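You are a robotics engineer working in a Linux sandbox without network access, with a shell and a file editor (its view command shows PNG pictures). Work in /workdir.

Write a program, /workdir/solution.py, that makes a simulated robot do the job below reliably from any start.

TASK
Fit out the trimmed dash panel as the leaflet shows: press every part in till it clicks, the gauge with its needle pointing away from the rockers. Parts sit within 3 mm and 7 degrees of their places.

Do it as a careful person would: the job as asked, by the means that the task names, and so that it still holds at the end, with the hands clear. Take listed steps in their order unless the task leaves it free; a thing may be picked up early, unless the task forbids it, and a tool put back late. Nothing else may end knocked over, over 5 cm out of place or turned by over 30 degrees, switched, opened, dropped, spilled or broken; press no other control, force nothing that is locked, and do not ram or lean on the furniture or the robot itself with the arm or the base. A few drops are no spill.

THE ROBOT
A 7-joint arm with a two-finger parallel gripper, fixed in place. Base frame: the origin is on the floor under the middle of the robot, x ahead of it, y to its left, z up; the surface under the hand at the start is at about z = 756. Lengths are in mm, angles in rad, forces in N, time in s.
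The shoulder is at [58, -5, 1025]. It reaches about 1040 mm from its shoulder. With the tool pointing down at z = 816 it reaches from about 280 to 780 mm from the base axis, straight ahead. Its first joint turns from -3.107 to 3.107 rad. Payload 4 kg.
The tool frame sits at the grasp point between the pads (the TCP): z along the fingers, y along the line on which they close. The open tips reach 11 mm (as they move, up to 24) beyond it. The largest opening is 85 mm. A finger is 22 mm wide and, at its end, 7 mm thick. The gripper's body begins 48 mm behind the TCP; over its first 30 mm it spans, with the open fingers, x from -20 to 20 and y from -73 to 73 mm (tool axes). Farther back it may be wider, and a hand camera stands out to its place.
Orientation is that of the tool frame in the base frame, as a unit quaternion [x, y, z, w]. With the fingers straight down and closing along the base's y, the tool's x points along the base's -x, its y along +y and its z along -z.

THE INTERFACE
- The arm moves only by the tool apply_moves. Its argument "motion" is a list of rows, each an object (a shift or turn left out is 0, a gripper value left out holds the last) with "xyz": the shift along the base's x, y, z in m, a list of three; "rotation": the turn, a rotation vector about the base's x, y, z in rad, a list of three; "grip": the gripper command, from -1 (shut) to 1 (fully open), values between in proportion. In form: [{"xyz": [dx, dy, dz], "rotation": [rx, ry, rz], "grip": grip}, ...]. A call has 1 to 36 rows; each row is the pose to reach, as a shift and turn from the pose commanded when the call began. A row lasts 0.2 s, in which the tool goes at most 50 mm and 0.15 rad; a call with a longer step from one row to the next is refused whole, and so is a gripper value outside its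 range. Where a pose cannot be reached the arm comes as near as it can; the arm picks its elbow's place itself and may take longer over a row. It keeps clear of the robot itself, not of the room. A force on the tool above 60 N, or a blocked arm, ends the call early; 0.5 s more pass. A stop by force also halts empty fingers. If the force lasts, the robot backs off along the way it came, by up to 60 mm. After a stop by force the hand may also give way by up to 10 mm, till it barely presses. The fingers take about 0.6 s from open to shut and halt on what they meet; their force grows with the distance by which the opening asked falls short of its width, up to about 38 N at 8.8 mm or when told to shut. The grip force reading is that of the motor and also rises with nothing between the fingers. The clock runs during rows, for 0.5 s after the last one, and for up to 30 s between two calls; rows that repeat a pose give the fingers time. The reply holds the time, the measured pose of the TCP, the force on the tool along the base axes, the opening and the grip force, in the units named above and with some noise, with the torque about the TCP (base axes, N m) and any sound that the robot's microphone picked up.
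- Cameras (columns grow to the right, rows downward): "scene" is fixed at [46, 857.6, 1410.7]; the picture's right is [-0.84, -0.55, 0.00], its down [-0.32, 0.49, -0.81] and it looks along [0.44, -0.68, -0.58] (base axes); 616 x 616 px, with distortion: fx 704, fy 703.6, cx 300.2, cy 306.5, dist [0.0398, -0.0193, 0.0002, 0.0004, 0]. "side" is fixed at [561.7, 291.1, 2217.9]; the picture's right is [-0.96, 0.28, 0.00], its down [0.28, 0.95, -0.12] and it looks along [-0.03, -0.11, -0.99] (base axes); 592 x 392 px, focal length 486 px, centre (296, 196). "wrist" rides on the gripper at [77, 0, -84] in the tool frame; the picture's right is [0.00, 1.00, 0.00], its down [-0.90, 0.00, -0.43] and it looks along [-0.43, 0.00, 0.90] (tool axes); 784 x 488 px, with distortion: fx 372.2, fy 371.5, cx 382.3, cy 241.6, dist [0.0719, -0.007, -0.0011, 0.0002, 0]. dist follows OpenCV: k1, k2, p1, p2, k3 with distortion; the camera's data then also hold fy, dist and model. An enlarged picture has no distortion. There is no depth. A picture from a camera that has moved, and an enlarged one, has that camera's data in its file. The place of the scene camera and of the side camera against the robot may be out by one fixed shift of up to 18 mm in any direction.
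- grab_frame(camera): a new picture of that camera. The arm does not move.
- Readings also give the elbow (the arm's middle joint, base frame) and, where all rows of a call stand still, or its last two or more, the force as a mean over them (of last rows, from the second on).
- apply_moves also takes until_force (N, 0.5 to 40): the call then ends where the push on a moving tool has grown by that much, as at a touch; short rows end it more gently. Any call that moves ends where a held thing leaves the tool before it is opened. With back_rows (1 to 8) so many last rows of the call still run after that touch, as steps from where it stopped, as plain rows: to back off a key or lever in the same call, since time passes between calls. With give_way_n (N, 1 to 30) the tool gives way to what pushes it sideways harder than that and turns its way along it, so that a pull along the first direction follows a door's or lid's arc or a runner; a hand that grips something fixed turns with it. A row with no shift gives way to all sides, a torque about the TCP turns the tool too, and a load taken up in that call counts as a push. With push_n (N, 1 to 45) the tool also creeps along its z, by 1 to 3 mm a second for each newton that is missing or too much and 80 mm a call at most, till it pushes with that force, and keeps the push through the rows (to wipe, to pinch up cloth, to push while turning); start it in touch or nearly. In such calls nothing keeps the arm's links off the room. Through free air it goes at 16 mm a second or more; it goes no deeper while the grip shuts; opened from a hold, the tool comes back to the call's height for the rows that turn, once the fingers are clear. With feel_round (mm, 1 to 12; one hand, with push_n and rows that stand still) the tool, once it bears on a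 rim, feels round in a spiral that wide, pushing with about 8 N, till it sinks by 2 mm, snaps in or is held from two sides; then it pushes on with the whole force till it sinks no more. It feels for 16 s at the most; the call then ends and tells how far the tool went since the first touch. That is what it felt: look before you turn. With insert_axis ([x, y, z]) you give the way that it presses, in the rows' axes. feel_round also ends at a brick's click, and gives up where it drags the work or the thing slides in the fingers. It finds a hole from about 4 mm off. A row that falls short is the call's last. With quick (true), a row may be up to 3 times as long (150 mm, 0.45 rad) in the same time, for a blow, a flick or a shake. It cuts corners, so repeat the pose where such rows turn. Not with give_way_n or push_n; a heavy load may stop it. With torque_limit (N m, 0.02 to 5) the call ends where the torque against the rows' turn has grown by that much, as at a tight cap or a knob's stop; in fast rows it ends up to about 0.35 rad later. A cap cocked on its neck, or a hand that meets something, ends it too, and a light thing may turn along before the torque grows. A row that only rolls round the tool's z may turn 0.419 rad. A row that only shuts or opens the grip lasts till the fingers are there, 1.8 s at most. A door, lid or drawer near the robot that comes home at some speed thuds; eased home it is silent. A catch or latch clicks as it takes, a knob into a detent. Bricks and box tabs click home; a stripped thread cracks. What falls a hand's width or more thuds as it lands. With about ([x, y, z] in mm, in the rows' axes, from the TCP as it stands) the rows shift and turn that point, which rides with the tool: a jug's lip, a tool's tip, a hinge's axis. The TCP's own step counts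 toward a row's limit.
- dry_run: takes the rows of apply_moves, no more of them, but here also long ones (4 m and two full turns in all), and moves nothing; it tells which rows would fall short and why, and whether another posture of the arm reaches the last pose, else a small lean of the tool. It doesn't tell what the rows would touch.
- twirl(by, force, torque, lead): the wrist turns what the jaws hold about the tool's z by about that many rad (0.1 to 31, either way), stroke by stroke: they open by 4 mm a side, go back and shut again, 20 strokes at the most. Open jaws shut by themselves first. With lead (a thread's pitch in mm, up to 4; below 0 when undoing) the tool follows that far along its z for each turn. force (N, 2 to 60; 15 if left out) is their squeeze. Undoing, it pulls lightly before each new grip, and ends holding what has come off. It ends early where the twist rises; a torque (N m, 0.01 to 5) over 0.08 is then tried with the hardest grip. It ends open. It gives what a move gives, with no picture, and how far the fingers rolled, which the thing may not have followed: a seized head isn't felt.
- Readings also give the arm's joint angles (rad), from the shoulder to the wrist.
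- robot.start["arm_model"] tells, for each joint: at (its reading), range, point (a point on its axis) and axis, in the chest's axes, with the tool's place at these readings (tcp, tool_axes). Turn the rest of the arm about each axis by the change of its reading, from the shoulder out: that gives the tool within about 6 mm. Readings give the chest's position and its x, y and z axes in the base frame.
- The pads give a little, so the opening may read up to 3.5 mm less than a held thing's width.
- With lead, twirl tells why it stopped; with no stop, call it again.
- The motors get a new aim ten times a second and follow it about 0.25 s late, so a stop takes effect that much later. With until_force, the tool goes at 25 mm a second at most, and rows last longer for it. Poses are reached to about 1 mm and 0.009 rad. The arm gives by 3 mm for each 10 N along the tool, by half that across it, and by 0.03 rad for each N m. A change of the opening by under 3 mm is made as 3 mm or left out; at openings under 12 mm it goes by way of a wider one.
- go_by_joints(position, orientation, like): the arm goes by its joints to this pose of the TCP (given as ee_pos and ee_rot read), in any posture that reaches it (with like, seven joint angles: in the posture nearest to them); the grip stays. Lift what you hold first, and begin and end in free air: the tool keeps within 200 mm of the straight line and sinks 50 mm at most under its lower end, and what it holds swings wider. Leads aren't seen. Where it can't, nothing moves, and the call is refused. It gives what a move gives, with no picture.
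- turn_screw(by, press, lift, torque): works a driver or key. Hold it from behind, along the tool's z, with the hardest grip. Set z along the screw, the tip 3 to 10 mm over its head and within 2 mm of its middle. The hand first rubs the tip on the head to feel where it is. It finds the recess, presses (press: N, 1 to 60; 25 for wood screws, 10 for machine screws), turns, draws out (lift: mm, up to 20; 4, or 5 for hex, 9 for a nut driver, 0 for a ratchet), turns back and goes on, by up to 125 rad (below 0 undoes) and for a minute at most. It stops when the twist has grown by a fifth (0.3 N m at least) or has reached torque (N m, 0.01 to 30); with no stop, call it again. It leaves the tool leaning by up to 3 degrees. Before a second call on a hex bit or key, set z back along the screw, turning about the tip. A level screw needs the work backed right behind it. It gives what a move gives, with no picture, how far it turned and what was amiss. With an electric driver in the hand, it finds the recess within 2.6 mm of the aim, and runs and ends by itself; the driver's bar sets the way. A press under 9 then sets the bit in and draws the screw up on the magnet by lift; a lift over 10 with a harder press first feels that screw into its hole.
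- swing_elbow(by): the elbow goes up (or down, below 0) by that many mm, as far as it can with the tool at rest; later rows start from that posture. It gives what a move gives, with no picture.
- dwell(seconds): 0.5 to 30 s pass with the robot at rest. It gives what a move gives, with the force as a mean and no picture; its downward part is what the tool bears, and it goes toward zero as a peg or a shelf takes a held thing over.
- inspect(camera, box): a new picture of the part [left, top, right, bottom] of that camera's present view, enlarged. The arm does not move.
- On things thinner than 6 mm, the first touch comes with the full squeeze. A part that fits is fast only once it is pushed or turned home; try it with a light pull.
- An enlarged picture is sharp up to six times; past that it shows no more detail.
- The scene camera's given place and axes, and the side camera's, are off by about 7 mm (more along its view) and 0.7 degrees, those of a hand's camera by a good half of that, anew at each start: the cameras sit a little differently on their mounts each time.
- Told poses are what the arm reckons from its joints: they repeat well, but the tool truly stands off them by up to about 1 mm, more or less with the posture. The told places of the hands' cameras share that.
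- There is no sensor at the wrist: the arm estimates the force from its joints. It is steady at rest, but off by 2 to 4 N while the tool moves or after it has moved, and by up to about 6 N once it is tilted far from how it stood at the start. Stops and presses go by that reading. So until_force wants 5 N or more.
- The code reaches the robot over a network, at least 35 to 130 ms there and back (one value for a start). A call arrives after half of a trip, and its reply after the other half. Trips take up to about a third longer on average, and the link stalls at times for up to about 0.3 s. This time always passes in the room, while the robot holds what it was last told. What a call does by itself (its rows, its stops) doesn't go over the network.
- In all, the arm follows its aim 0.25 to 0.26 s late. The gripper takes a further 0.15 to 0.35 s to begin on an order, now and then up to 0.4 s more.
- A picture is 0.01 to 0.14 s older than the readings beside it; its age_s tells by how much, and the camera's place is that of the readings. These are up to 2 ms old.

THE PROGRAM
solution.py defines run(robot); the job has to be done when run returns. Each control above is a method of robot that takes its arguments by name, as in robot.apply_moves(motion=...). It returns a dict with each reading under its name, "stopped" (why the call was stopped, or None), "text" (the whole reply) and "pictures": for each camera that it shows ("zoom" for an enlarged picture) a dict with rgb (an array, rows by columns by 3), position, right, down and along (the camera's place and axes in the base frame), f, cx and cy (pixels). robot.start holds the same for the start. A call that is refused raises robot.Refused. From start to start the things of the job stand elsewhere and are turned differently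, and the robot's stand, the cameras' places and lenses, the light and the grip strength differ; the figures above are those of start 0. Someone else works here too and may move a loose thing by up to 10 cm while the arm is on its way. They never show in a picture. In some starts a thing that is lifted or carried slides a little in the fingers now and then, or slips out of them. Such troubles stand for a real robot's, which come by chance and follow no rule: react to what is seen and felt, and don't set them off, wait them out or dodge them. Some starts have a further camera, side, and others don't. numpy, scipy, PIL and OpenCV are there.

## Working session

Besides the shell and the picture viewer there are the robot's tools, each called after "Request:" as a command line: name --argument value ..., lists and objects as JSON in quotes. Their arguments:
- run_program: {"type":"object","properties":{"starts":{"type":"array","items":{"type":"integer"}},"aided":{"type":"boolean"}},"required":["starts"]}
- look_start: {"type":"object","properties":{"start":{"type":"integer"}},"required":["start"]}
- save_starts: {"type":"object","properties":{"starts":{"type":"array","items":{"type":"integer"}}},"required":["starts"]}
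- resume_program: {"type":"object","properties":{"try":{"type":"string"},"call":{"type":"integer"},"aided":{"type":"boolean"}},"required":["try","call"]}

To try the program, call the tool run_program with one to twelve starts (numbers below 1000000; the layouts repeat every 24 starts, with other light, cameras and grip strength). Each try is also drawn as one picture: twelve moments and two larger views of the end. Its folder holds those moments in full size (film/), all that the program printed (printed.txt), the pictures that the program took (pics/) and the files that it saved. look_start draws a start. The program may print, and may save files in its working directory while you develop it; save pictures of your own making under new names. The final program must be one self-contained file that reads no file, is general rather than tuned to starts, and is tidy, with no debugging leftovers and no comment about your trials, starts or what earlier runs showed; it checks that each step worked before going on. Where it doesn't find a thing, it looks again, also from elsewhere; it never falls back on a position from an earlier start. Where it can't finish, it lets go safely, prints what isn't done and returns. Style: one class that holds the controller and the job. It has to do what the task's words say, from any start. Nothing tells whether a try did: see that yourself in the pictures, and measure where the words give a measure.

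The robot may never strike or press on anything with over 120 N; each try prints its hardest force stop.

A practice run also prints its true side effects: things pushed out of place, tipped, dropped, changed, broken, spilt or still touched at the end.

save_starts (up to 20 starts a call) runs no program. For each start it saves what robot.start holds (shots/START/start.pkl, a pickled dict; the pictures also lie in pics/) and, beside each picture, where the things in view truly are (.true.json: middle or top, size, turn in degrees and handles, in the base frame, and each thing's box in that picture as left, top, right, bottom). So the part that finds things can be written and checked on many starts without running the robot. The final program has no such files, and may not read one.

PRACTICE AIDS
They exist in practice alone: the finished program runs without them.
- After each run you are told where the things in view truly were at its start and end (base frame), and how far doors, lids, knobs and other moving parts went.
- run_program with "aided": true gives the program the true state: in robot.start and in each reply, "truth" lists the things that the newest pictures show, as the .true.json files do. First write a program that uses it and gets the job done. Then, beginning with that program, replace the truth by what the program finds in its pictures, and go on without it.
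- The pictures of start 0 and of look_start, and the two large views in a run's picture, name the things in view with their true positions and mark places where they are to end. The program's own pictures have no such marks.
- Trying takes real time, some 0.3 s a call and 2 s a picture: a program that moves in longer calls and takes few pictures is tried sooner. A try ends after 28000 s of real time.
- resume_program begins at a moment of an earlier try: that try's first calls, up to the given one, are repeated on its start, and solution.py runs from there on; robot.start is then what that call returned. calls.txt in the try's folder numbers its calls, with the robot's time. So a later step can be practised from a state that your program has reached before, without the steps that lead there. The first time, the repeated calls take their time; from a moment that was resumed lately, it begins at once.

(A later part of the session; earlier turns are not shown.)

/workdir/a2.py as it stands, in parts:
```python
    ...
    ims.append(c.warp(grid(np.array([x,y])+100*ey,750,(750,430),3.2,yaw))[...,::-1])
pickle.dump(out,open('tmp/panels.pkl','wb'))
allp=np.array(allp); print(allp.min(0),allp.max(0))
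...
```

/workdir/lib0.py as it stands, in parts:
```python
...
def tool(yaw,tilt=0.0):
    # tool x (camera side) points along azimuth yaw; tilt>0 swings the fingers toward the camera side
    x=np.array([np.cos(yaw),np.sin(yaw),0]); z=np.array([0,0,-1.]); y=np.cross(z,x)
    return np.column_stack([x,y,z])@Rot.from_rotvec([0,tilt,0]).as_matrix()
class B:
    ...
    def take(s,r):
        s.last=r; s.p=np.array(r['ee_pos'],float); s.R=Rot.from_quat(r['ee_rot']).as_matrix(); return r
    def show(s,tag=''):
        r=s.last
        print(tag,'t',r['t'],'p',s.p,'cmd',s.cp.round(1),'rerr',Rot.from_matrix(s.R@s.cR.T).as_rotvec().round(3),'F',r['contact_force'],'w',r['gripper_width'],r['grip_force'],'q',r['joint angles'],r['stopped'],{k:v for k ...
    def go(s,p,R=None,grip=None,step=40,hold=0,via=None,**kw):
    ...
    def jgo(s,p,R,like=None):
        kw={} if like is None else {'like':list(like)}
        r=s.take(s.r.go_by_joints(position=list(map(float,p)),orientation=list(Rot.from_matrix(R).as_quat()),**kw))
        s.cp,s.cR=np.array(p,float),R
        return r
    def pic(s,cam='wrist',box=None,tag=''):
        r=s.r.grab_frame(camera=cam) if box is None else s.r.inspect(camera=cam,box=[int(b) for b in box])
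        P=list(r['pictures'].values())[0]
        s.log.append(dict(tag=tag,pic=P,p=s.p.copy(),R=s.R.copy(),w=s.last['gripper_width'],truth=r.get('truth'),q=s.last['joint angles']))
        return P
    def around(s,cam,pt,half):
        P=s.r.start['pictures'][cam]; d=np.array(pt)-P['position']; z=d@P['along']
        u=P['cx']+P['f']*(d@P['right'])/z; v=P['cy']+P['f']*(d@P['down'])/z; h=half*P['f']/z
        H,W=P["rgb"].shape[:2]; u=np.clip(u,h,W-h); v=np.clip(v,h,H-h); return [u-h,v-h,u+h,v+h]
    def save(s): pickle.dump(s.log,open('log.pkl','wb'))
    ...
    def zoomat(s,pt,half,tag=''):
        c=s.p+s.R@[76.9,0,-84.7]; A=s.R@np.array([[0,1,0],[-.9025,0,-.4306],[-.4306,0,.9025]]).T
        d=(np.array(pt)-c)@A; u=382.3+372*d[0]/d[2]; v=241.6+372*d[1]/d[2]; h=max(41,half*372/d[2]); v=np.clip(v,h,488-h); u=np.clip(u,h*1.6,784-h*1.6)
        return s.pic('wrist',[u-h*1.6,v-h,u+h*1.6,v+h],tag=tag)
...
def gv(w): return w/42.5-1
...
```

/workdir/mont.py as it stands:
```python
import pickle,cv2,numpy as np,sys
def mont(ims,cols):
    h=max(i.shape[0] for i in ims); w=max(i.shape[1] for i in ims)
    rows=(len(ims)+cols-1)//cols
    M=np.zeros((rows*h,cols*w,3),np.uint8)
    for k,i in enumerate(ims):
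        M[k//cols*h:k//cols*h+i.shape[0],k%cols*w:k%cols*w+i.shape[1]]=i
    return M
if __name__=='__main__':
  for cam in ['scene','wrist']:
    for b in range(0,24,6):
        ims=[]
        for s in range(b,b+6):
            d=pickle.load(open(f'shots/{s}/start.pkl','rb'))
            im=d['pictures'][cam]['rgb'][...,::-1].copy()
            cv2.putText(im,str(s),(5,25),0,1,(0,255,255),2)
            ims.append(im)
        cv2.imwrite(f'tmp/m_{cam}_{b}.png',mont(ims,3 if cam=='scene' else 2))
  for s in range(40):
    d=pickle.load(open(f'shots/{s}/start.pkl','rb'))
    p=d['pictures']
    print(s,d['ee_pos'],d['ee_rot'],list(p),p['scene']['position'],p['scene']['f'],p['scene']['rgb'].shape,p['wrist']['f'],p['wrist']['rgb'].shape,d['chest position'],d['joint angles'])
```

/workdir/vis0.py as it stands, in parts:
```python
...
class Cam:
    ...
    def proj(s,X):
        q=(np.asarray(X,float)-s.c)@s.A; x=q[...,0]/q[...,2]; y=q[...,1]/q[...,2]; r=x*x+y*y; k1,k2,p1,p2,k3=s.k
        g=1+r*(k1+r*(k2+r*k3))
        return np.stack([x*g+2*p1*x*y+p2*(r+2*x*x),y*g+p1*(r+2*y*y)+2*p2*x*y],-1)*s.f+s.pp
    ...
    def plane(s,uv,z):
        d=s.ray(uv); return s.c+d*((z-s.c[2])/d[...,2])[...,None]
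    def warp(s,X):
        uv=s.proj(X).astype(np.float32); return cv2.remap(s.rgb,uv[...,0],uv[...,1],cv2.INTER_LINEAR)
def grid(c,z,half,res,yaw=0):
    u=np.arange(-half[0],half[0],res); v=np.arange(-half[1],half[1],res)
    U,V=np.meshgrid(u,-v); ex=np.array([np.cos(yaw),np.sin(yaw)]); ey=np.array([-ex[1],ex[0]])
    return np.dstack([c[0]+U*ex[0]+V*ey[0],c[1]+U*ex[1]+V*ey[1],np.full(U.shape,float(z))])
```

View /workdir/tmp/a.png

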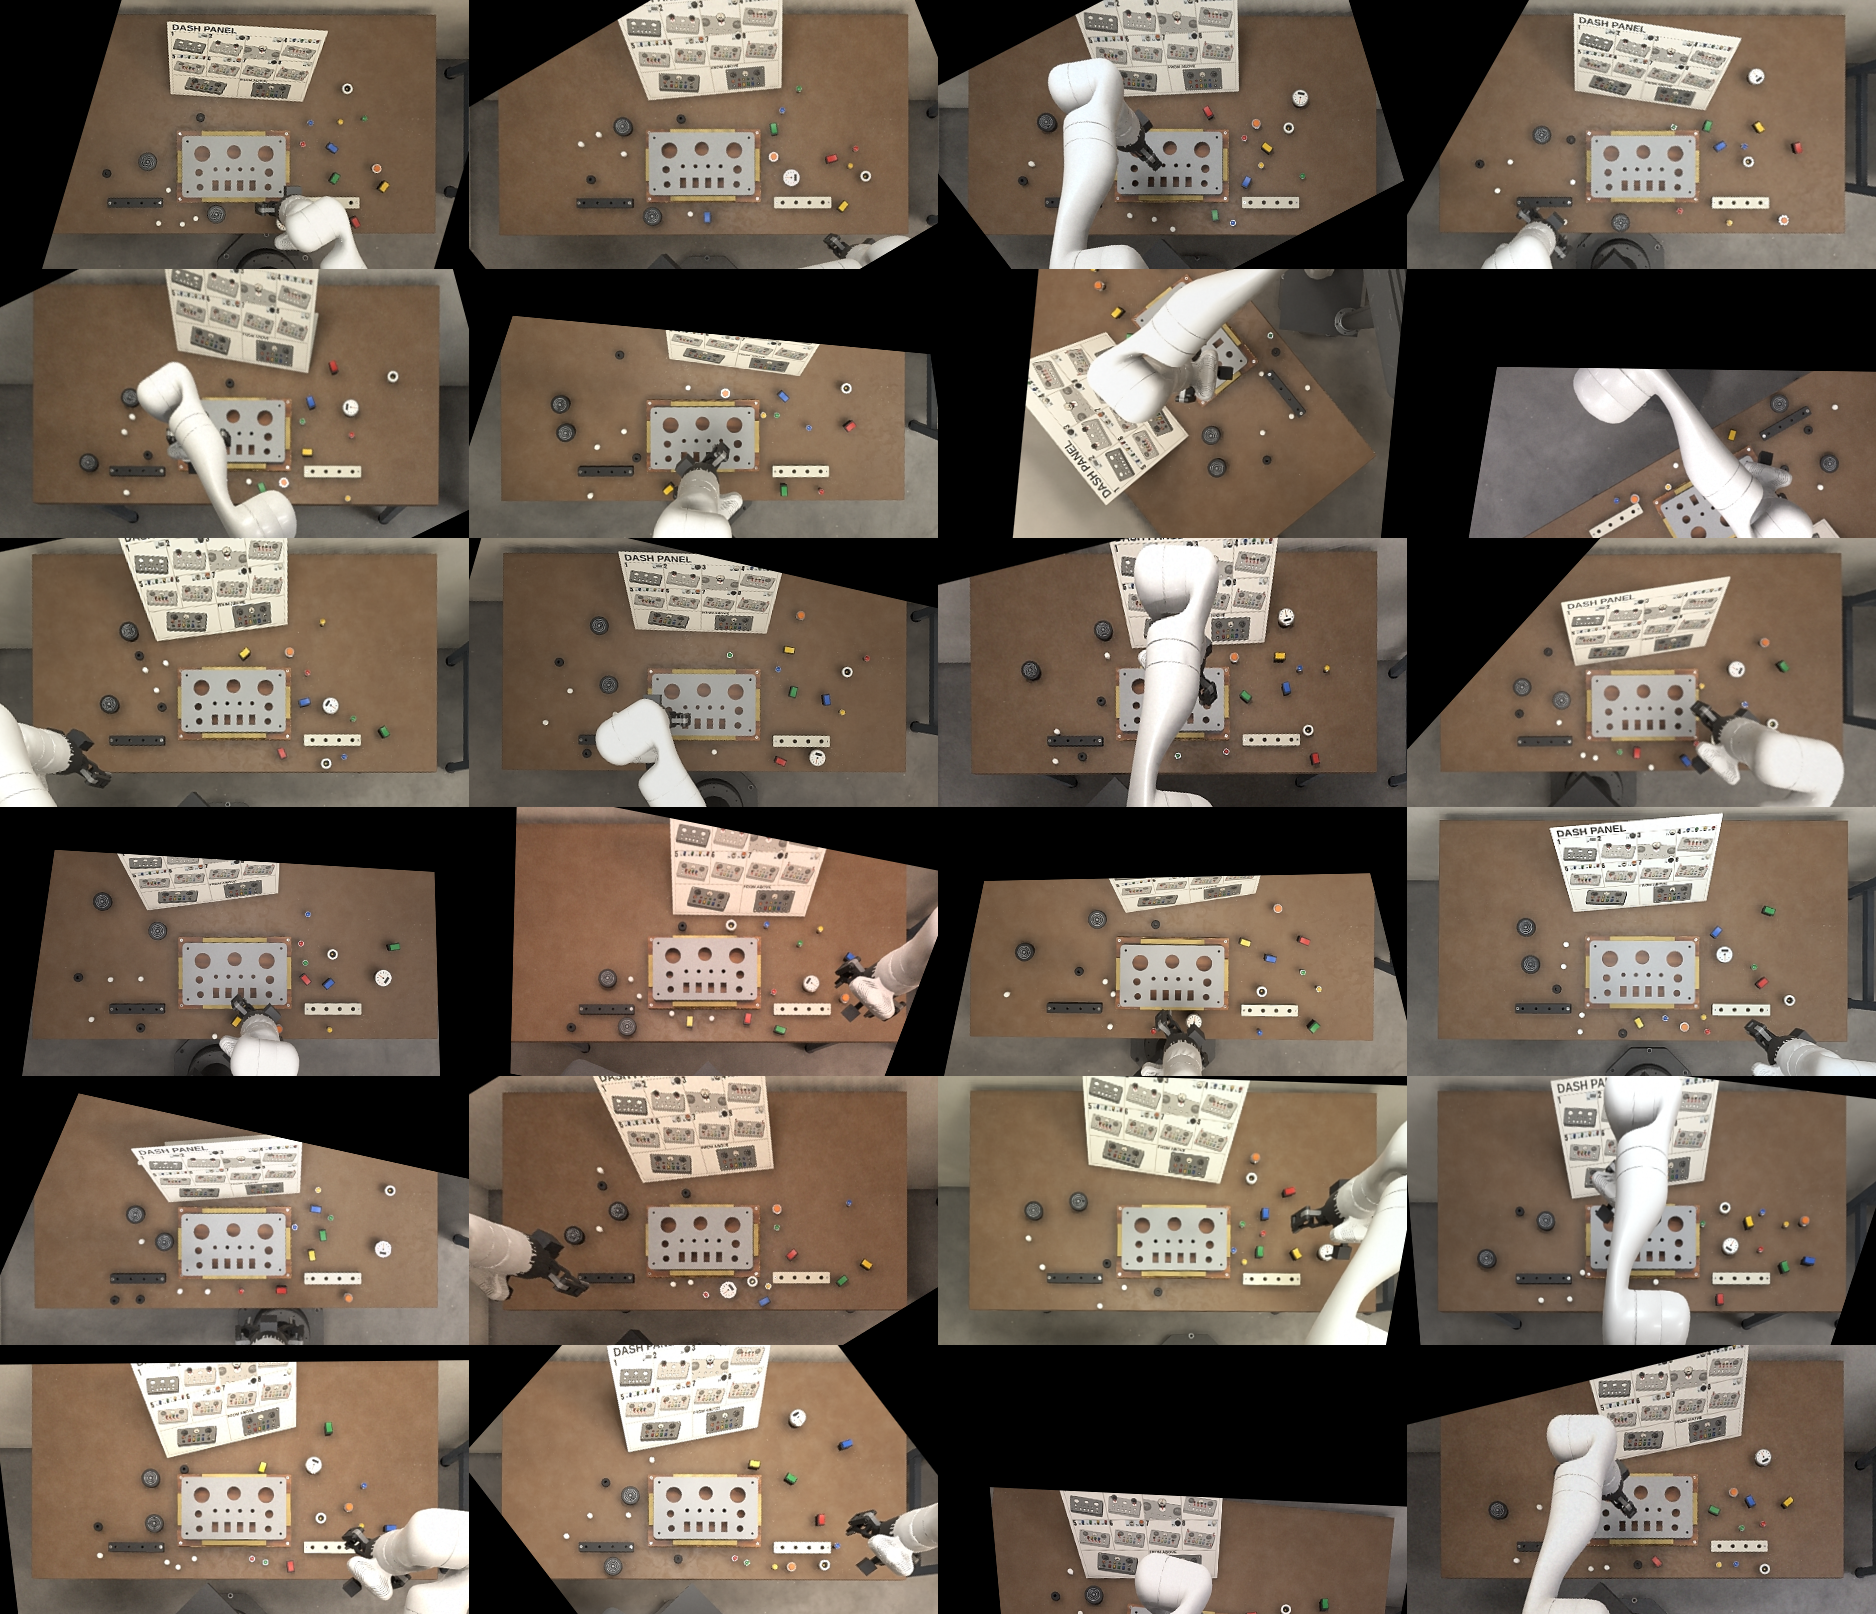

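```bash
cd /workdir; cat >> lib0.py <<'E'
def ik(p,R):
    W=p-309.5*R[:,2]-[60,0,1025]; q1=np.arctan2(W[1],W[0]); r=np.hypot(*W[:2]); d=np.linalg.norm(W)
    c=(d*d-420.8**2-314.3**2)/(2*420.8*314.3)
    if abs(c)>1: return None
    q4=np.arccos(c); q2=np.arctan2(r,W[2])-np.arctan2(314.3*np.sin(q4),420.8+314.3*np.cos(q4))
    M=Rot.from_euler('ZY',[q1,q2+q4]).as_matrix().T@R@np.diag([-1,-1,1]); a,b,c=Rot.from_matrix(M).as_euler('ZYZ')
    return np.array([q1,q2,0,q4,-a,b,-c])
E
cat lib0.py - > solution.py <<'E'
np.set_printoptions(suppress=True,precision=2)
def run(robot):
    b=B(robot)
    T=robot.start['truth']
    R=tool(np.pi/2); p=np.array([480,100,950.]); b.jgo(p,R,like=ik(p,R)); print(ik(p,R)); b.show()
    for i,az in [(0,1.2),(2,-1.2),(3,1.3),(4,2.4),(6,2.9),(8,1.9),(11,-1.7),(12,1.0),(14,1.5)]:
        t=T[i]; c=np.array(t['centre'])
        for az_,tl,off,z in [(az,-0.5,50,835),(np.arctan2(c[1],c[0]),0.45,0,835)]:
            R=tool(az_,tl); p=np.array([c[0],c[1],z])+np.array([np.cos(az_),np.sin(az_),0])*off
            q=ik(p,R)
            if q is None: print('far',i); continue
            b.go([b.cp[0],b.cp[1],900])
            try: b.jgo([p[0],p[1],900],R,like=q)
            except robot.Refused as e: print(i,e,q); continue
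            b.go(p,R,hold=1); print(i,q,b.last['joint angles'],b.p-p)
            b.zoomat(c+[0,0,3],t['size'][1]*0.65,'z%d'%i)
    b.go([b.cp[0],b.cp[1],900]); R=tool(0); p=np.array([500,0,900.]); b.jgo(p,R,like=ik(p,R)); b.show()
    for y in (1.3,2.6,1.3,0,-1.3,-2.6):
        b.go(p,tool(y)); print(y,b.last['joint angles'],b.last['elbow'])
    b.take(robot.swing_elbow(by=200)); b.show('swing'); print(b.last['text'])
    for y in (-1.3,0,1.3,2.6):
        b.go(p,tool(y)); print(y,b.last['joint angles'],b.last['elbow'])
    b.take(robot.swing_elbow(by=200)); b.show('swing')
    p=np.array([420,380,900.])
    for y in (2.16,0.59):
      b.go(p,tool(y),grip=1)
      b.pic('scene',b.around('scene',b.p+[0,0,80],130),'hand')
      b.go(p,grip=gv(20)); b.pic('scene',b.around('scene',b.p+[0,0,30],70),'hand')
    b.save()
E
```

```text
(no output)
```

Request:
run_program --starts '[0]' --aided true

```text
start 0: the program ran to its end; ended at 195 s after 95 calls; force stops 0; side effects: none; picture: runs/009_start0/film.png
truly, at the start (base frame, mm): round air vent middle [395.0, 253.0, 754.0], turned -174.0 degrees; round air vent middle [560.0, 469.0, 754.0], turned -127.0 degrees; round gauge middle [369.0, 41.0, 755.0], turned 52.0 degrees; orange horn button middle [539.0, -251.0, 754.0], turned 11.0 degrees; white accessory port middle [789.0, -157.0, 753.0], turned -13.0 degrees; cable grommet middle [700.0, 303.0, 749.0], turned -2.0 degrees; cable grommet middle [523.0, 600.0, 749.0], turned 111.0 degrees; white push clip middle [366.0, 436.0, 751.0], turned 125.0 degrees; white push clip middle [471.0, 404.0, 751.0], turned -35.0 degrees; white push clip middle [381.0, 319.0, 751.0], turned -66.0 degrees; white push clip middle [363.0,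 361.0, 751.0], turned 171.0 degrees; red pilot lens middle [615.0, -19.0, 753.0], turned -42.0 degrees; red rocker middle [370.0, -184.0, 755.0], turned 119.0 degrees; yellow pilot lens middle [686.0, -137.0, 753.0], turned 132.0 degrees; yellow rocker middle [481.0, -273.0, 755.0], turned 54.0 degrees; green pilot lens middle [696.0, -212.0, 753.0], turned 43.0 degrees
truly, at the end (base frame, mm): round air vent middle [395.0, 253.0, 754.0], turned -174.0 degrees; round air vent middle [560.0, 469.0, 754.0], turned -127.0 degrees; round gauge middle [369.0, 41.0, 755.0], turned 52.0 degrees; orange horn button middle [539.0, -251.0, 754.0], turned 11.0 degrees; white accessory port middle [789.0, -157.0, 753.0], turned -13.0 degrees; cable grommet middle [700.0, 303.0, 749.0], turned -2.0 degrees; cable grommet middle [523.0, 600.0, 749.0], turned 111.0 degrees; white push clip middle [366.0, 436.0, 751.0], turned 125.0 degrees; white push clip middle [471.0, 404.0, 751.0], turned -35.0 degrees; white push clip middle [381.0, 319.0, 751.0], turned -66.0 degrees; white push clip middle [363.0, 361.0, 751.0], turned 171.0 degrees; red pilot lens middle [615.0, -19.0, 753.0], turned -42.0 degrees; red rocker middle [370.0, -184.0, 755.0], turned 119.0 degrees; yellow pilot lens middle [686.0, -137.0, 753.0], turned 132.0 degrees; yellow rocker middle [481.0, -273.0, 755.0], turned 54.0 degrees; green pilot lens middle [696.0, -212.0, 753.0], turned 43.0 degrees
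1.35 -0.54  1.12 -1.02] [-0.442, 0.873, -0.096, 1.351, -0.468, 1.096, -1.073] [ 0.04 -0.12  0.3 ]
11 [-0.04  0.61  0.    1.92 -0.01  0.16  0.02] [-0.04, 0.606, -0.005, 1.922, 0.014, 0.166, -0.007] [-0.3 -0.2  0. ]
12 [-0.04  0.62  0.    1.94  0.54  0.93  0.64] [-0.005, 0.616, 0.059, 1.937, 0.506, 0.916, 0.675] [-0.52  0.03 -0.2 ]
12 [-0.58  0.36  0.    2.53 -2.89  0.21  3.  ] [-0.489, 0.36, 0.113, 2.536, -2.709, 0.22, 2.824] [-0.5 -0.3  0.3]
14 [-0.17  0.65  0.    1.86  0.78  0.75  1.06] [-0.164, 0.649, 0.01, 1.861, 0.778, 0.738, 1.058] [-0.44  0.63  0.  ]
14 [-0.6   0.53  0.    2.1  -0.51  0.07  0.58] [-0.611, 0.532, -0.017, 2.098, -0.37, 0.068, 0.445] [-0.1  0.5 -0.5]
 t 157.1 p [499.6   0.4 900. ] cmd [500.   0. 900.] rerr [-0.01  0.    0.  ] F [-0.2, 0.7, -0.7] w 85.3 0.1 q [0.005, 0.471, 0.007, 1.752, 0.002, 0.923, 0.0] None {}
1.3 [-0.23, 0.494, -0.328, 1.747, 0.194, 0.929, 1.122] [250.9, -51.0, 1396.2]
2.6 [-0.452, 0.567, -0.672, 1.738, 0.415, 0.979, 2.22] [257.0, -103.0, 1381.9]
1.3 [-0.23, 0.497, -0.33, 1.742, 0.192, 0.937, 1.117] [252.0, -51.0, 1395.9]
0 [-0.003, 0.469, 0.002, 1.752, -0.003, 0.923, 0.009] [249.9, -6.0, 1400.1]
-1.3 [0.23, 0.476, 0.333, 1.763, -0.188, 0.934, -1.119] [251.0, 39.0, 1398.2]
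-2.6 [0.459, 0.525, 0.674, 1.773, -0.384, 0.977, -2.229] [255.9, 88.9, 1386.9]
swing t 173.7 p [500.1   0.1 900.1] cmd [500.   0. 900.] rerr [-0.   -0.    0.01] F [0.4, -0.4, -0.5] w 85.3 0.1 q [0.393, 0.506, 0.571, 1.77, -0.321, 0.96, -2.286] None {'out of reach, approached as far as the arm can': 'row 1'}
t: 173.7
ee_pos: [500.1, 0.1, 900.1]
ee_rot: [-0.27, 0.963, -0.002, 0.0]
contact_force: [0.4, -0.4, -0.5]
ft_torque: [-0.04, 0.09, 0.02]
gripper_width: 85.3
grip_force: 0.1
joint angles: [0.393, 0.506, 0.571, 1.77, -0.321, 0.96, -2.286]
elbow: [253.9, 72.9, 1390.9]
out of reach, approached as far as the arm can: row 1
chest position: [-0.0, 0.1, 1024.9]
chest axes: [[1.0, 0.0, 0.0], [0.0, 1.0, 0.0], [0.0, 0.0, 1.0]]
-1.3 [0.168, 0.471, 0.241, 1.761, -0.131, 0.925, -1.169] [250.9, 27.1, 1398.9]
0 [-0.084, 0.473, -0.117, 1.752, 0.066, 0.92, -0.054] [250.0, -21.0, 1400.0]
1.3 [-0.305, 0.513, -0.442, 1.744, 0.267, 0.944, 1.054] [253.1, -67.0, 1393.2]
2.6 [-0.518, 0.604, -0.785, 1.733, 0.49, 1.011, 2.157] [260.9, -123.0, 1374.0]
swing t 185.9 p [499.9   0.  900.1] cmd [500.   0. 900.] rerr [ 0. -0.  0.] F [0.5, 0.3, -0.1] w 85.3 0.0 q [-0.159, 0.482, -0.218, 1.749, 0.12, 0.923, 2.491] None {'out of reach, approached as far as the arm can': 'row 1'}
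```

```bash
cd /workdir; python3 -c "
import cv2,pickle
from mont import mont
L=pickle.load(open('runs/009_start0/log.pkl','rb'))
print([l['tag'] for l in L])
ims=[cv2.resize(l['pic']['rgb'][...,::-1],None,fx=.6,fy=.6,interpolation=cv2.INTER_AREA) for l in L if l['tag'] in('z3','z4','z6','z8')]
cv2.imwrite('tmp/a.png',mont(ims,4))
import numpy as np
ims=[(255*(l['pic']['rgb'][...,::-1]/255.)**0.55).astype(np.uint8) for l in L if l['tag']=='hand']
cv2.imwrite('tmp/b.png',mont(ims,2))
"
```

```text
['z0', 'z0', 'z2', 'z2', 'z3', 'z3', 'z4', 'z4', 'z6', 'z6', 'z8', 'z8', 'z11', 'z11', 'z12', 'z12', 'z14', 'z14', 'hand', 'hand', 'hand', 'hand']
```

View /workdir/tmp/a.png

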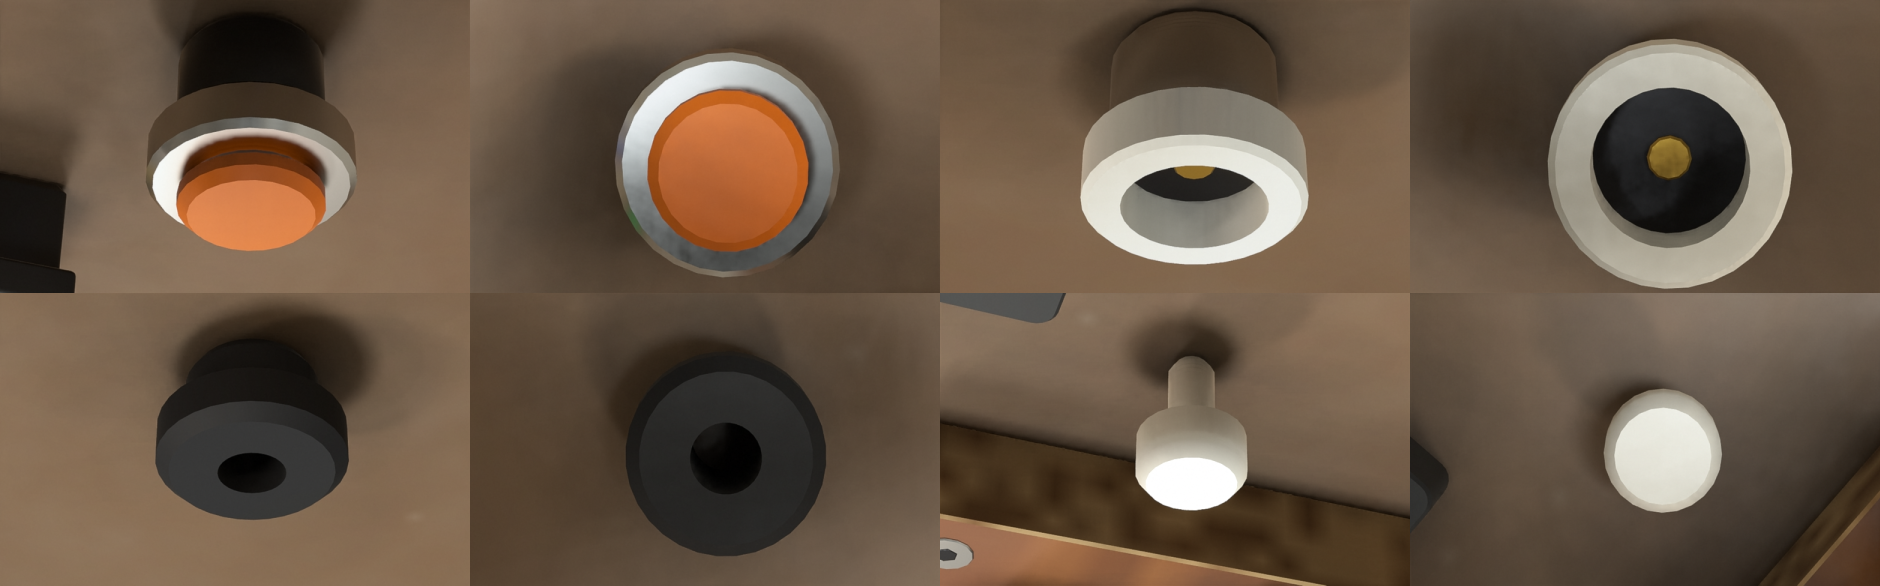

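View /workdir/tmp/b.png

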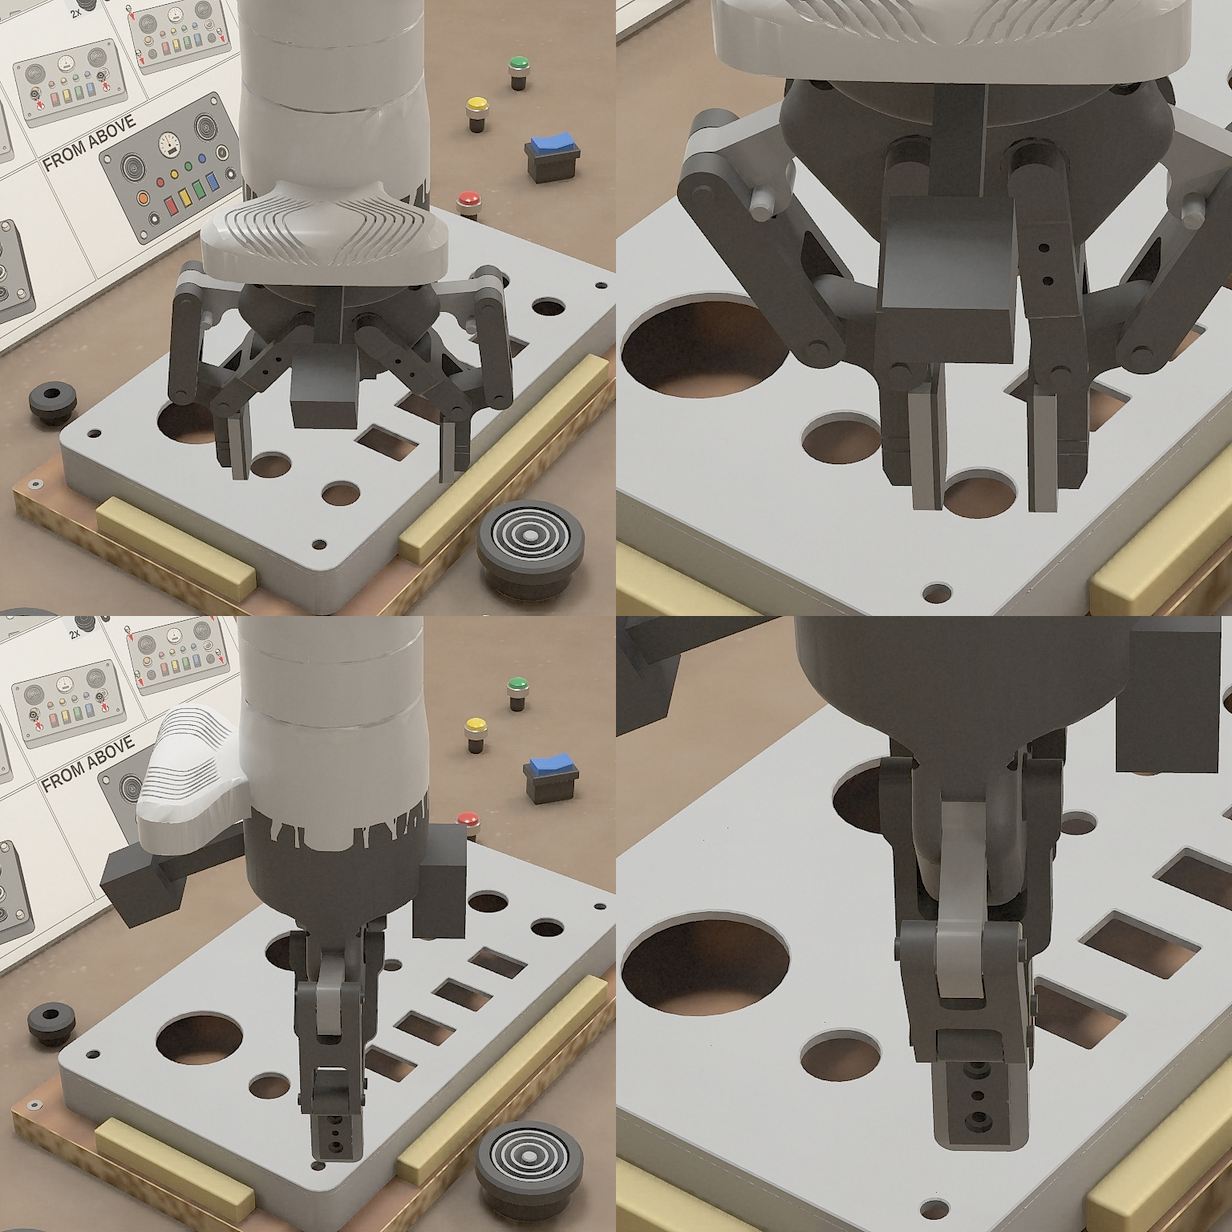

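```bash
cd /workdir; cat > meas.py <<'E'
from vis0 import *
from mont import mont
import json
np.set_printoptions(suppress=True,precision=2,linewidth=150)
m=np.array([-1.06,0.7,4.13,0.0007,-0.0063,-0.0031])
L=pickle.load(open('runs/009_start0/log.pkl','rb'))
T=json.load(open('shots/0/pics/000_scene.true.json'))['things']
# circles (r,z)
G={0:[(24,1),(29,18),(29,26),(27,28),(21,28),(19.5,27),(18,27),(14,27),(12.5,27),(9,27),(7.5,27),(3.5,27)],
   2:[(21,1),(26,22),(26,29),(24.5,31),(22.5,31),(2.5,31)],
   3:[(11,1),(15,16),(15,23),(14,24),(10.5,27.5),(9,29)],
   4:[(12.5,1),(16,18),(16,26),(15,27),(10,27),(10,19),(3,20)],
   6:[(10,1),(14,10),(14,16.5),(12.5,18),(5,18)],
   8:[(3.5,1),(8,14),(8,20.5),(6.5,22)],
   11:[(6,1),(9,14),(9,21),(8,22),(7,22),(7,24.5)]}
ims=[]
for i,g in G.items():
    C=[Cam(l['pic'],m) for l in L if l['tag']=='z%d'%i]
    # side view resampled on the vertical plane through the axis, top view on the top plane
    c=np.array(T[i]['centre'],float); c[2]=739.6
    for cam in C:
        im=cam.rgb[...,::-1].copy(); im=(255*(im/255.)**0.7).astype(np.uint8)
        t=np.linspace(0,2*np.pi,48,endpoint=False)
        gr=cv2.GaussianBlur(np.sqrt(cam.rgb.astype(np.float32)),(0,0),1.5); gx=cv2.Sobel(gr,cv2.CV_32F,1,0); gy=cv2.Sobel(gr,cv2.CV_32F,0,1)
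        cam.gx,cam.gy=gx,gy
    def sc(cam,c,r,z,half):
        t=np.linspace(0,2*np.pi,90,endpoint=False); n=np.c_[np.cos(t),np.sin(t),0*t]
        if half: n=n[n@(cam.c-c)>0]
        P=c+n*r+[0,0,z]; uv=cam.proj(P); tn=cam.proj(P+0.1*np.c_[-n[:,1],n[:,0],n[:,2]])-uv; tn/=np.linalg.norm(tn,axis=1)[:,None]
        u=uv.astype(np.float32)[None]; a=cv2.remap(cam.gx,u[...,0],u[...,1],cv2.INTER_LINEAR)[0]; b=cv2.remap(cam.gy,u[...,0],u[...,1],cv2.INTER_LINEAR)[0]
        return np.sqrt(np.linalg.norm(a*tn[:,1:]-b*tn[:,:1],axis=1)).mean()
    top=max(z for r,z in g)
    cs=[]
    for cam in C:
        best=max((sum(sc(cam,c+[dx,dy,0],r,z,z<top-1.2) for r,z in g[1:]),dx,dy) for dx in np.arange(-2.5,2.5,.2) for dy in np.arange(-2.5,2.5,.2))
        cs.append(c+[best[1],best[2],0])
    for it in range(3):
        for k,(r,z) in enumerate(g):
            half=z<top-1.2
            b=max((sum(sc(cam,cc,r+dr,z+dz,half) for cam,cc in zip(C,cs) if not(half and cam is C[1] and z<top-3)),r+dr,z+dz) for dr in np.arange(-.5,.51,.1) for dz in np.arange(-.5,.51,.1))
            g[k]=(round(b[1],2),round(b[2],2))
        for j,cam in enumerate(C):
            best=max((sum(sc(cam,cs[j]+[dx,dy,0],r,z,z<top-1.2) for r,z in g[1:]),dx,dy) for dx in np.arange(-.3,.31,.1) for dy in np.arange(-.3,.31,.1))
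            cs[j]=cs[j]+[best[1],best[2],0]
    print(T[i]['name'],np.array(cs)[:,:2].ravel(),[(float(a),float(b)) for a,b in g])
    cam,cc=C[0],cs[0]; im=(255*(cam.rgb[...,::-1]/255.)**0.7).astype(np.uint8).copy()
    for r,z in g:
        for p in cam.proj(cc+np.c_[r*np.cos(t),r*np.sin(t),0*t+z]): cv2.circle(im,tuple(p.round().astype(int)),1,(0,255,0),-1)
    ims.append(im[:,100:-100])
for i in (12,14):
    for cam in [Cam(l['pic'],m) for l in L if l['tag']=='z%d'%i][1:]:
        c=np.array(T[i]['centre'],float)
        im=np.vstack([cam.warp(grid(c,739.6+z,(29.2,12.2),0.1,np.radians(T[i]['yaw']+90)))[...,::-1] for z in (24,29)]); ims.append((255*(im/255.)**0.7).astype(np.uint8))
cv2.imwrite('tmp/a.png',mont(ims,3))
E
python3 meas.py
```

```text
round air vent [395.4 252.3 396.3 252.9] [(24.7, 2.5), (28.7, 17.6), (28.3, 25.2), (27.6, 28.4), (20.5, 28.7), (19.2, 27.8), (18.1, 26.9), (14.2, 27.7), (13.1, 27.0), (9.2, 27.7), (8.1, 27.0), (3.5, 27.0)]
round gauge [368.7  43.3 369.3  40.8] [(20.0, -0.3), (26.0, 22.8), (26.0, 28.9), (24.5, 30.6), (22.1, 31.1), (2.6, 31.1)]
orange horn button [ 538.9 -251.9  538.8 -250.3] [(11.1, 0.7), (15.0, 17.0), (15.0, 23.0), (14.1, 24.2), (10.6, 27.7), (9.0, 29.1)]
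white accessory port [ 790.9 -157.6  789.6 -157. ] [(11.8, 0.4), (16.1, 18.0), (16.0, 26.1), (15.0, 27.0), (10.4, 27.0), (9.0, 20.5), (2.5, 21.1)]
cable grommet [524.3 600.  523.7 599.4] [(9.5, 0.8), (14.0, 10.1), (14.0, 16.1), (12.0, 18.1), (4.9, 18.1)]
white push clip [472.2 403.7 471.4 404.1] [(2.9, 0.5), (8.1, 14.0), (8.1, 20.3), (6.5, 22.0)]
red pilot lens [615.7 -16.7 615.7 -18.5] [(4.9, 0.5), (9.0, 14.7), (8.5, 21.1), (8.1, 22.8), (7.1, 21.9), (7.3, 24.6)]
```

View /workdir/tmp/a.png

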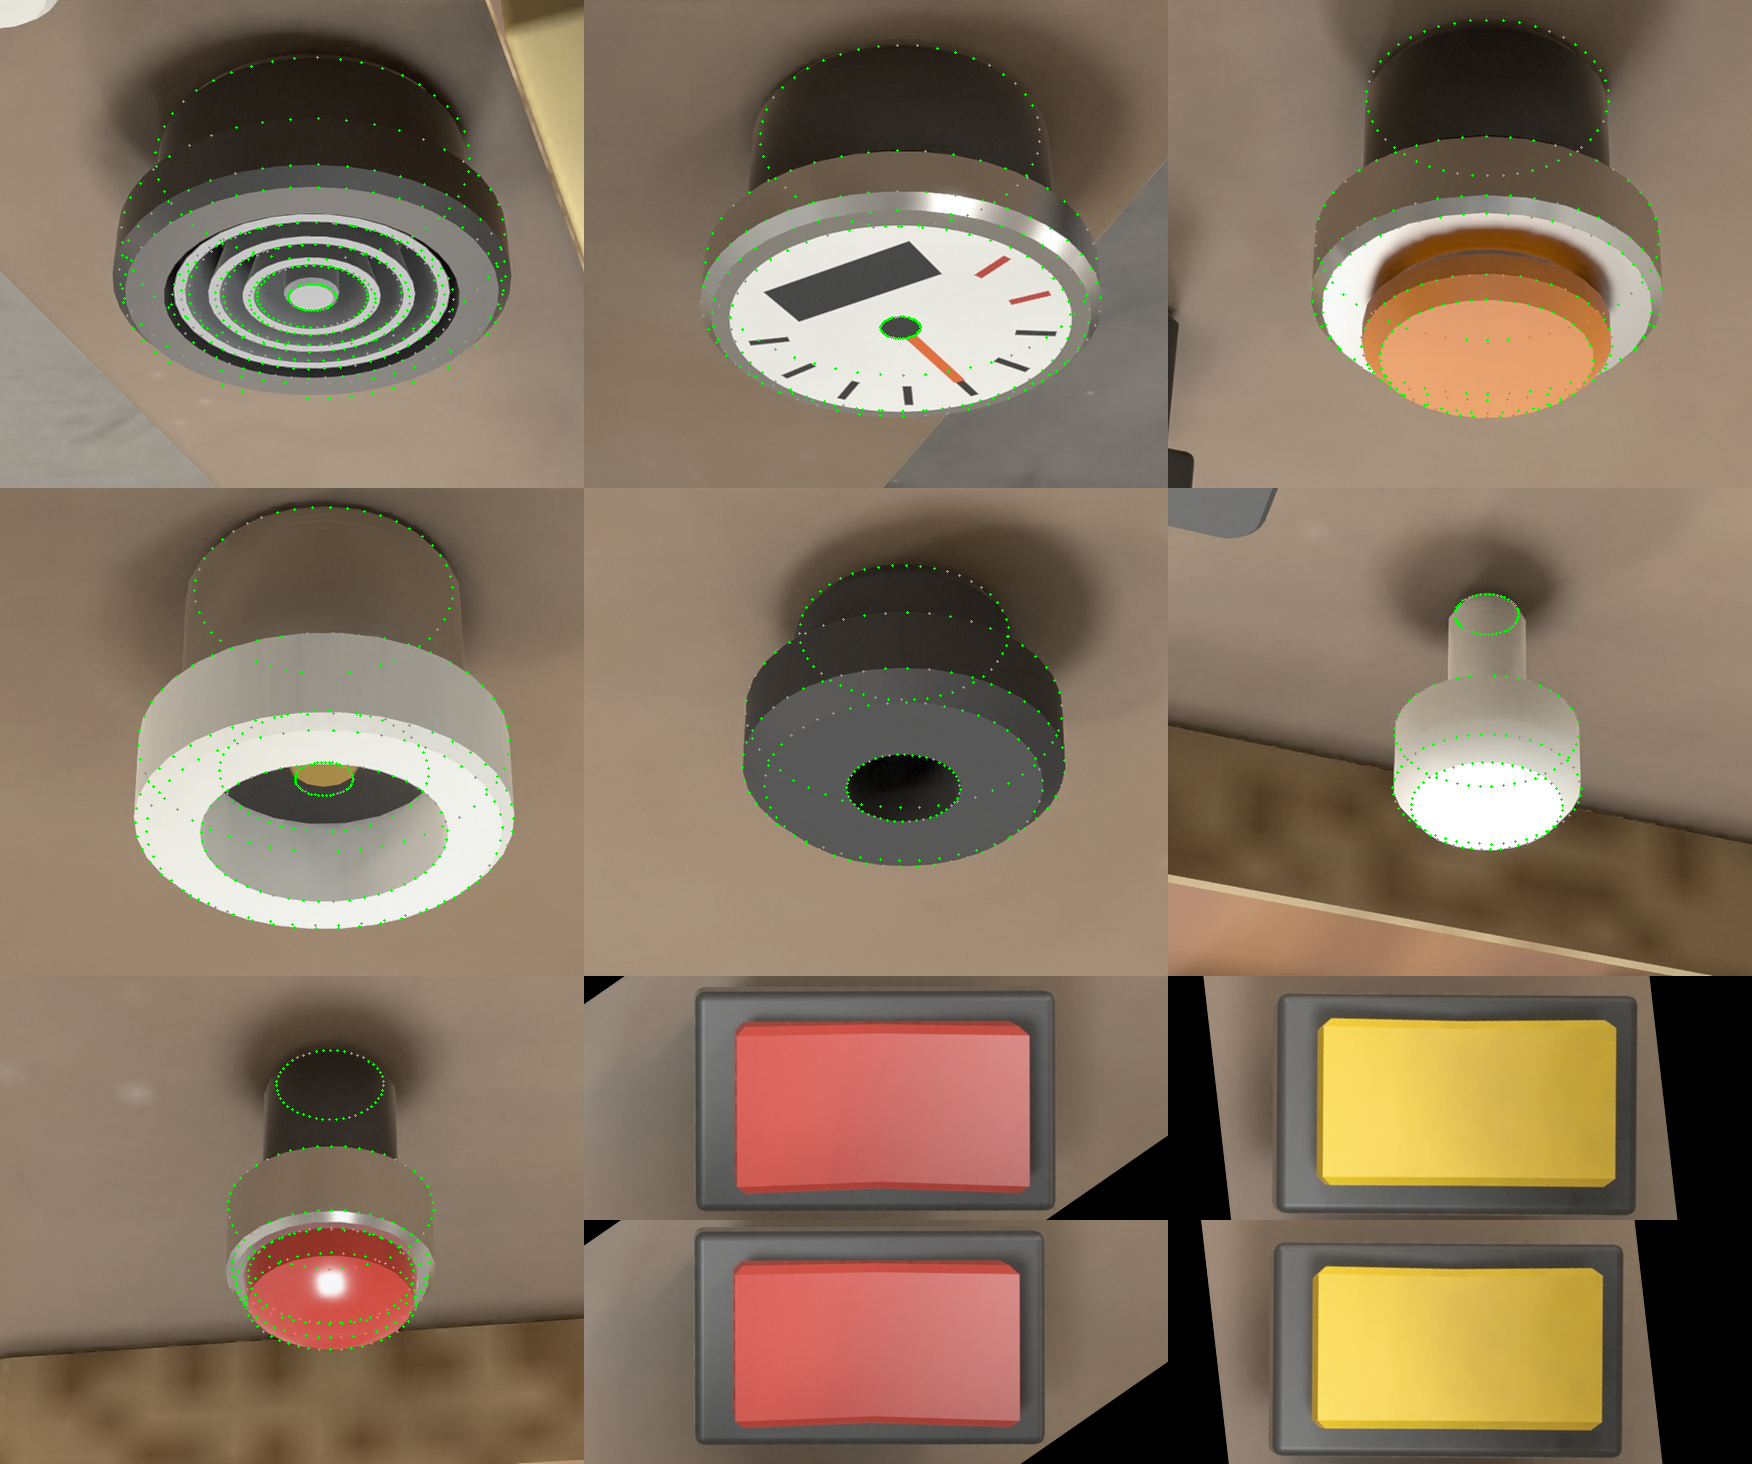

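```bash
cd /workdir; cat > col.py <<'E'
from vis0 import *
from mont import mont
import json
np.set_printoptions(suppress=True,precision=2,linewidth=150)
PN=pickle.load(open('tmp/panels.pkl','rb'))
ims=[]; sc=np.full((900,1400,3),255,np.uint8)
def feat(rgb): 
    c=np.log(rgb.astype(np.float32)+12); return np.stack([c.mean(-1),c[...,0]-c[...,1],c[...,2]-c[...,1]],-1)
H=np.zeros((300,300)); H2=np.zeros((300,300)); A=np.zeros((300,300,3)); A2=np.zeros((300,300,3))
for s in range(40):
    d=pickle.load(open(f'shots/{s}/start.pkl','rb')); c=Cam(d['pictures']['wrist'])
    x,y,yaw=PN[s%24]
    uv=np.dstack(np.meshgrid(np.arange(784),np.arange(488))).astype(float); X=c.plane(uv,745)[...,:2]-[x,y]
    u=X@[np.cos(yaw),np.sin(yaw)]; v=X@[-np.sin(yaw),np.cos(yaw)]
    ok=(abs(u)<600)&(v>-190)&(v<120)&(uv[...,1]<290)&~((abs(u)<220)&(v>-150))
    pan=(abs(u)<130)&(abs(v)<60)&(uv[...,1]<290)
    if ok.sum()<3000: continue
    rgb=cv2.GaussianBlur(c.rgb,(0,0),0.8); F=feat(rgb); ref=np.median(F[ok],0); 
    hp=(c.rgb[...,1].astype(float)-cv2.GaussianBlur(c.rgb[...,1].astype(float),(0,0),1.5))[ok]
    print(s,np.median(c.rgb[ok],0),ref,'sd',1.48*np.median(abs(F[ok]-ref),0),'noise',round(1.48*np.median(abs(hp)),1),'panel',np.median(F[pan],0)-ref if pan.sum()>3000 else '')
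    G=(F-ref)[ok]; C=rgb[ok]
    i=np.clip((G[:,1]+1.2)/2.6*300,0,299).astype(int); j=np.clip((G[:,2]+1.2)/2.6*300,0,299).astype(int)
    np.add.at(H,(j,i),1); np.add.at(A,(j,i),C)
    n=(abs(G[:,1])<0.4)&(abs(G[:,2])<0.45)
    i=np.clip(((G[:,2]-G[:,1])+0.5)/1.3*300,0,299).astype(int); j=np.clip((G[:,0]+2)/3.4*300,0,299).astype(int)
    np.add.at(H2,(j[n],i[n]),1); np.add.at(A2,(j[n],i[n]),C[n])
o=[]
for h,a,(x0,xs),(y0,ys) in((H,A,(-1.2,2.6),(-1.2,2.6)),(H2,A2,(-.5,1.3),(-2,3.4))):
    for im in (np.where(h[...,None]>1,a/np.maximum(h,1)[...,None],[0,255,255])[...,::-1].astype(np.uint8),cv2.applyColorMap((np.log1p(h)*25).clip(0,255).astype(np.uint8),2)):
        im=cv2.resize(im,None,fx=2,fy=2,interpolation=0)
        for t in np.arange(-2,2,0.2):
            cv2.putText(im,'%.1f'%t,(int((t-x0)/xs*600)-10,595),0,.4,(255,255,255)); cv2.putText(im,'%.1f'%t,(0,int((t-y0)/ys*600)+4),0,.4,(255,255,255))
        o.append(im)
cv2.imwrite('tmp/a.png',mont(o,2))
E
python3 col.py
```

```text
0 [99. 81. 63.] [ 4.52  0.18 -0.2 ] sd [0.11 0.02 0.03] noise 0.8 panel [ 0.57 -0.19  0.19]
1 [134. 112.  88.] [ 4.8   0.16 -0.2 ] sd [0.08 0.02 0.02] noise 1.2 panel 
2 [97. 76. 58.] [ 4.48  0.22 -0.22] sd [0.09 0.01 0.02] noise 1.3 panel [ 0.49 -0.18  0.18]
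3 [111.  89.  70.] [ 4.61  0.19 -0.2 ] sd [0.11 0.02 0.03] noise 1.2 panel 
4 [108.  87.  68.] [ 4.59  0.18 -0.21] sd [0.11 0.02 0.04] noise 1.6 panel [ 0.57 -0.19  0.19]
5 [111.  88.  65.] [ 4.59  0.2  -0.24] sd [0.1  0.02 0.02] noise 2.0 panel [ 0.49 -0.19  0.2 ]
6 [136. 108.  84.] [ 4.78  0.2  -0.22] sd [0.05 0.02 0.02] noise 1.0 panel [ 0.55 -0.2   0.2 ]
7 [137. 107.  84.] [ 4.78  0.22 -0.22] sd [0.11 0.02 0.03] noise 1.0 panel [ 0.57 -0.18  0.19]
8 [125.  99.  73.] [ 4.69  0.2  -0.26] sd [0.07 0.02 0.03] noise 1.0 panel 
9 [127. 103.  80.] [ 4.73  0.19 -0.21] sd [0.1  0.02 0.02] noise 1.9 panel [ 0.62 -0.19  0.2 ]
10 [109.  87.  69.] [ 4.6   0.2  -0.19] sd [0.11 0.02 0.03] noise 1.8 panel [ 0.61 -0.19  0.19]
11 [120.  99.  79.] [ 4.71  0.16 -0.19] sd [0.11 0.02 0.02] noise 2.3 panel [ 0.47 -0.17  0.16]
12 [98. 78. 63.] [ 4.51  0.2  -0.17] sd [0.2  0.01 0.02] noise 1.7 panel [ 0.52 -0.17  0.17]
13 [146. 119.  96.] [ 4.87  0.18 -0.19] sd [0.06 0.03 0.03] noise 2.0 panel [ 0.43 -0.18  0.18]
14 [134. 105.  77.] [ 4.75  0.21 -0.24] sd [0.12 0.02 0.03] noise 0.9 panel [ 0.51 -0.18  0.18]
15 [150. 119.  96.] [ 4.88  0.21 -0.19] sd [0.09 0.03 0.03] noise 1.3 panel [ 0.51 -0.17  0.18]
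16 [142. 113.  88.] [ 4.83  0.19 -0.22] sd [0.1  0.02 0.03] noise 1.5 panel [ 0.5  -0.19  0.2 ]
17 [107.  83.  62.] [ 4.54  0.21 -0.24] sd [0.05 0.02 0.03] noise 0.9 panel [ 0.55 -0.2   0.19]
18 [140. 117.  91.] [ 4.84  0.16 -0.22] sd [0.09 0.02 0.02] noise 1.3 panel [ 0.48 -0.19  0.19]
19 [152. 123. 100.] [ 4.91  0.17 -0.17] sd [0.12 0.02 0.03] noise 1.3 panel [ 0.51 -0.18  0.18]
20 [132. 103.  79.] [ 4.74  0.22 -0.23] sd [0.06 0.02 0.03] noise 0.9 panel [ 0.46 -0.19  0.18]
21 [168. 129.  97.] [ 4.94  0.24 -0.24] sd [0.06 0.02 0.03] noise 1.7 panel [ 0.45 -0.18  0.19]
22 [120. 100.  85.] [ 4.73  0.14 -0.12] sd [0.1  0.03 0.04] noise 1.4 panel [ 0.57 -0.17  0.16]
23 [120.  98.  79.] [ 4.69  0.15 -0.15] sd [0.17 0.05 0.07] noise 0.9 panel [ 0.58 -0.17  0.16]
24 [88. 68. 53.] [ 4.39  0.21 -0.2 ] sd [0.18 0.02 0.03] noise 0.9 panel [ 0.65 -0.18  0.19]
25 [125.  98.  73.] [ 4.69  0.21 -0.25] sd [0.11 0.02 0.03] noise 1.4 panel [ 0.5  -0.18  0.17]
26 [123.  93.  72.] [ 4.67  0.24 -0.21] sd [0.11 0.02 0.03] noise 1.6 panel [ 0.57 -0.18  0.18]
27 [135. 105.  79.] [ 4.76  0.22 -0.25] sd [0.08 0.02 0.03] noise 0.8 panel 
28 [104.  83.  61.] [ 4.53  0.2  -0.25] sd [0.12 0.02 0.03] noise 2.5 panel [ 0.58 -0.19  0.19]
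29 [94. 72. 55.] [ 4.44  0.22 -0.23] sd [0.08 0.02 0.02] noise 2.4 panel [ 0.72 -0.18  0.2 ]
30 [103.  82.  66.] [ 4.55  0.19 -0.18] sd [0.14 0.02 0.02] noise 1.7 panel [ 0.42 -0.18  0.17]
31 [141. 113.  88.] [ 4.82  0.19 -0.21] sd [0.13 0.02 0.03] noise 1.1 panel [ 0.59 -0.19  0.18]
32 [129.  97.  73.] [ 4.69  0.25 -0.24] sd [0.07 0.02 0.03] noise 0.9 panel [ 0.57 -0.19  0.19]
33 [115.  92.  75.] [ 4.65  0.19 -0.17] sd [0.11 0.02 0.03] noise 1.6 panel [ 0.6  -0.19  0.19]
34 [146. 111.  85.] [ 4.82  0.24 -0.23] sd [0.08 0.01 0.02] noise 1.3 panel [ 0.49 -0.18  0.18]
35 [145. 113.  85.] [ 4.82  0.22 -0.24] sd [0.08 0.03 0.04] noise 1.0 panel 
36 [129.  98.  73.] [ 4.7   0.24 -0.25] sd [0.07 0.02 0.02] noise 1.1 panel 
37 [105.  86.  69.] [ 4.58  0.18 -0.18] sd [0.07 0.03 0.04] noise 1.2 panel [ 0.58 -0.19  0.19]
38 [123. 100.  77.] [ 4.7   0.18 -0.21] sd [0.11 0.03 0.04] noise 2.1 panel 
39 [168. 136. 107.] [ 4.99  0.19 -0.2 ] sd [0.07 0.03 0.05] noise 1.6 panel [ 0.44 -0.16  0.17]
```

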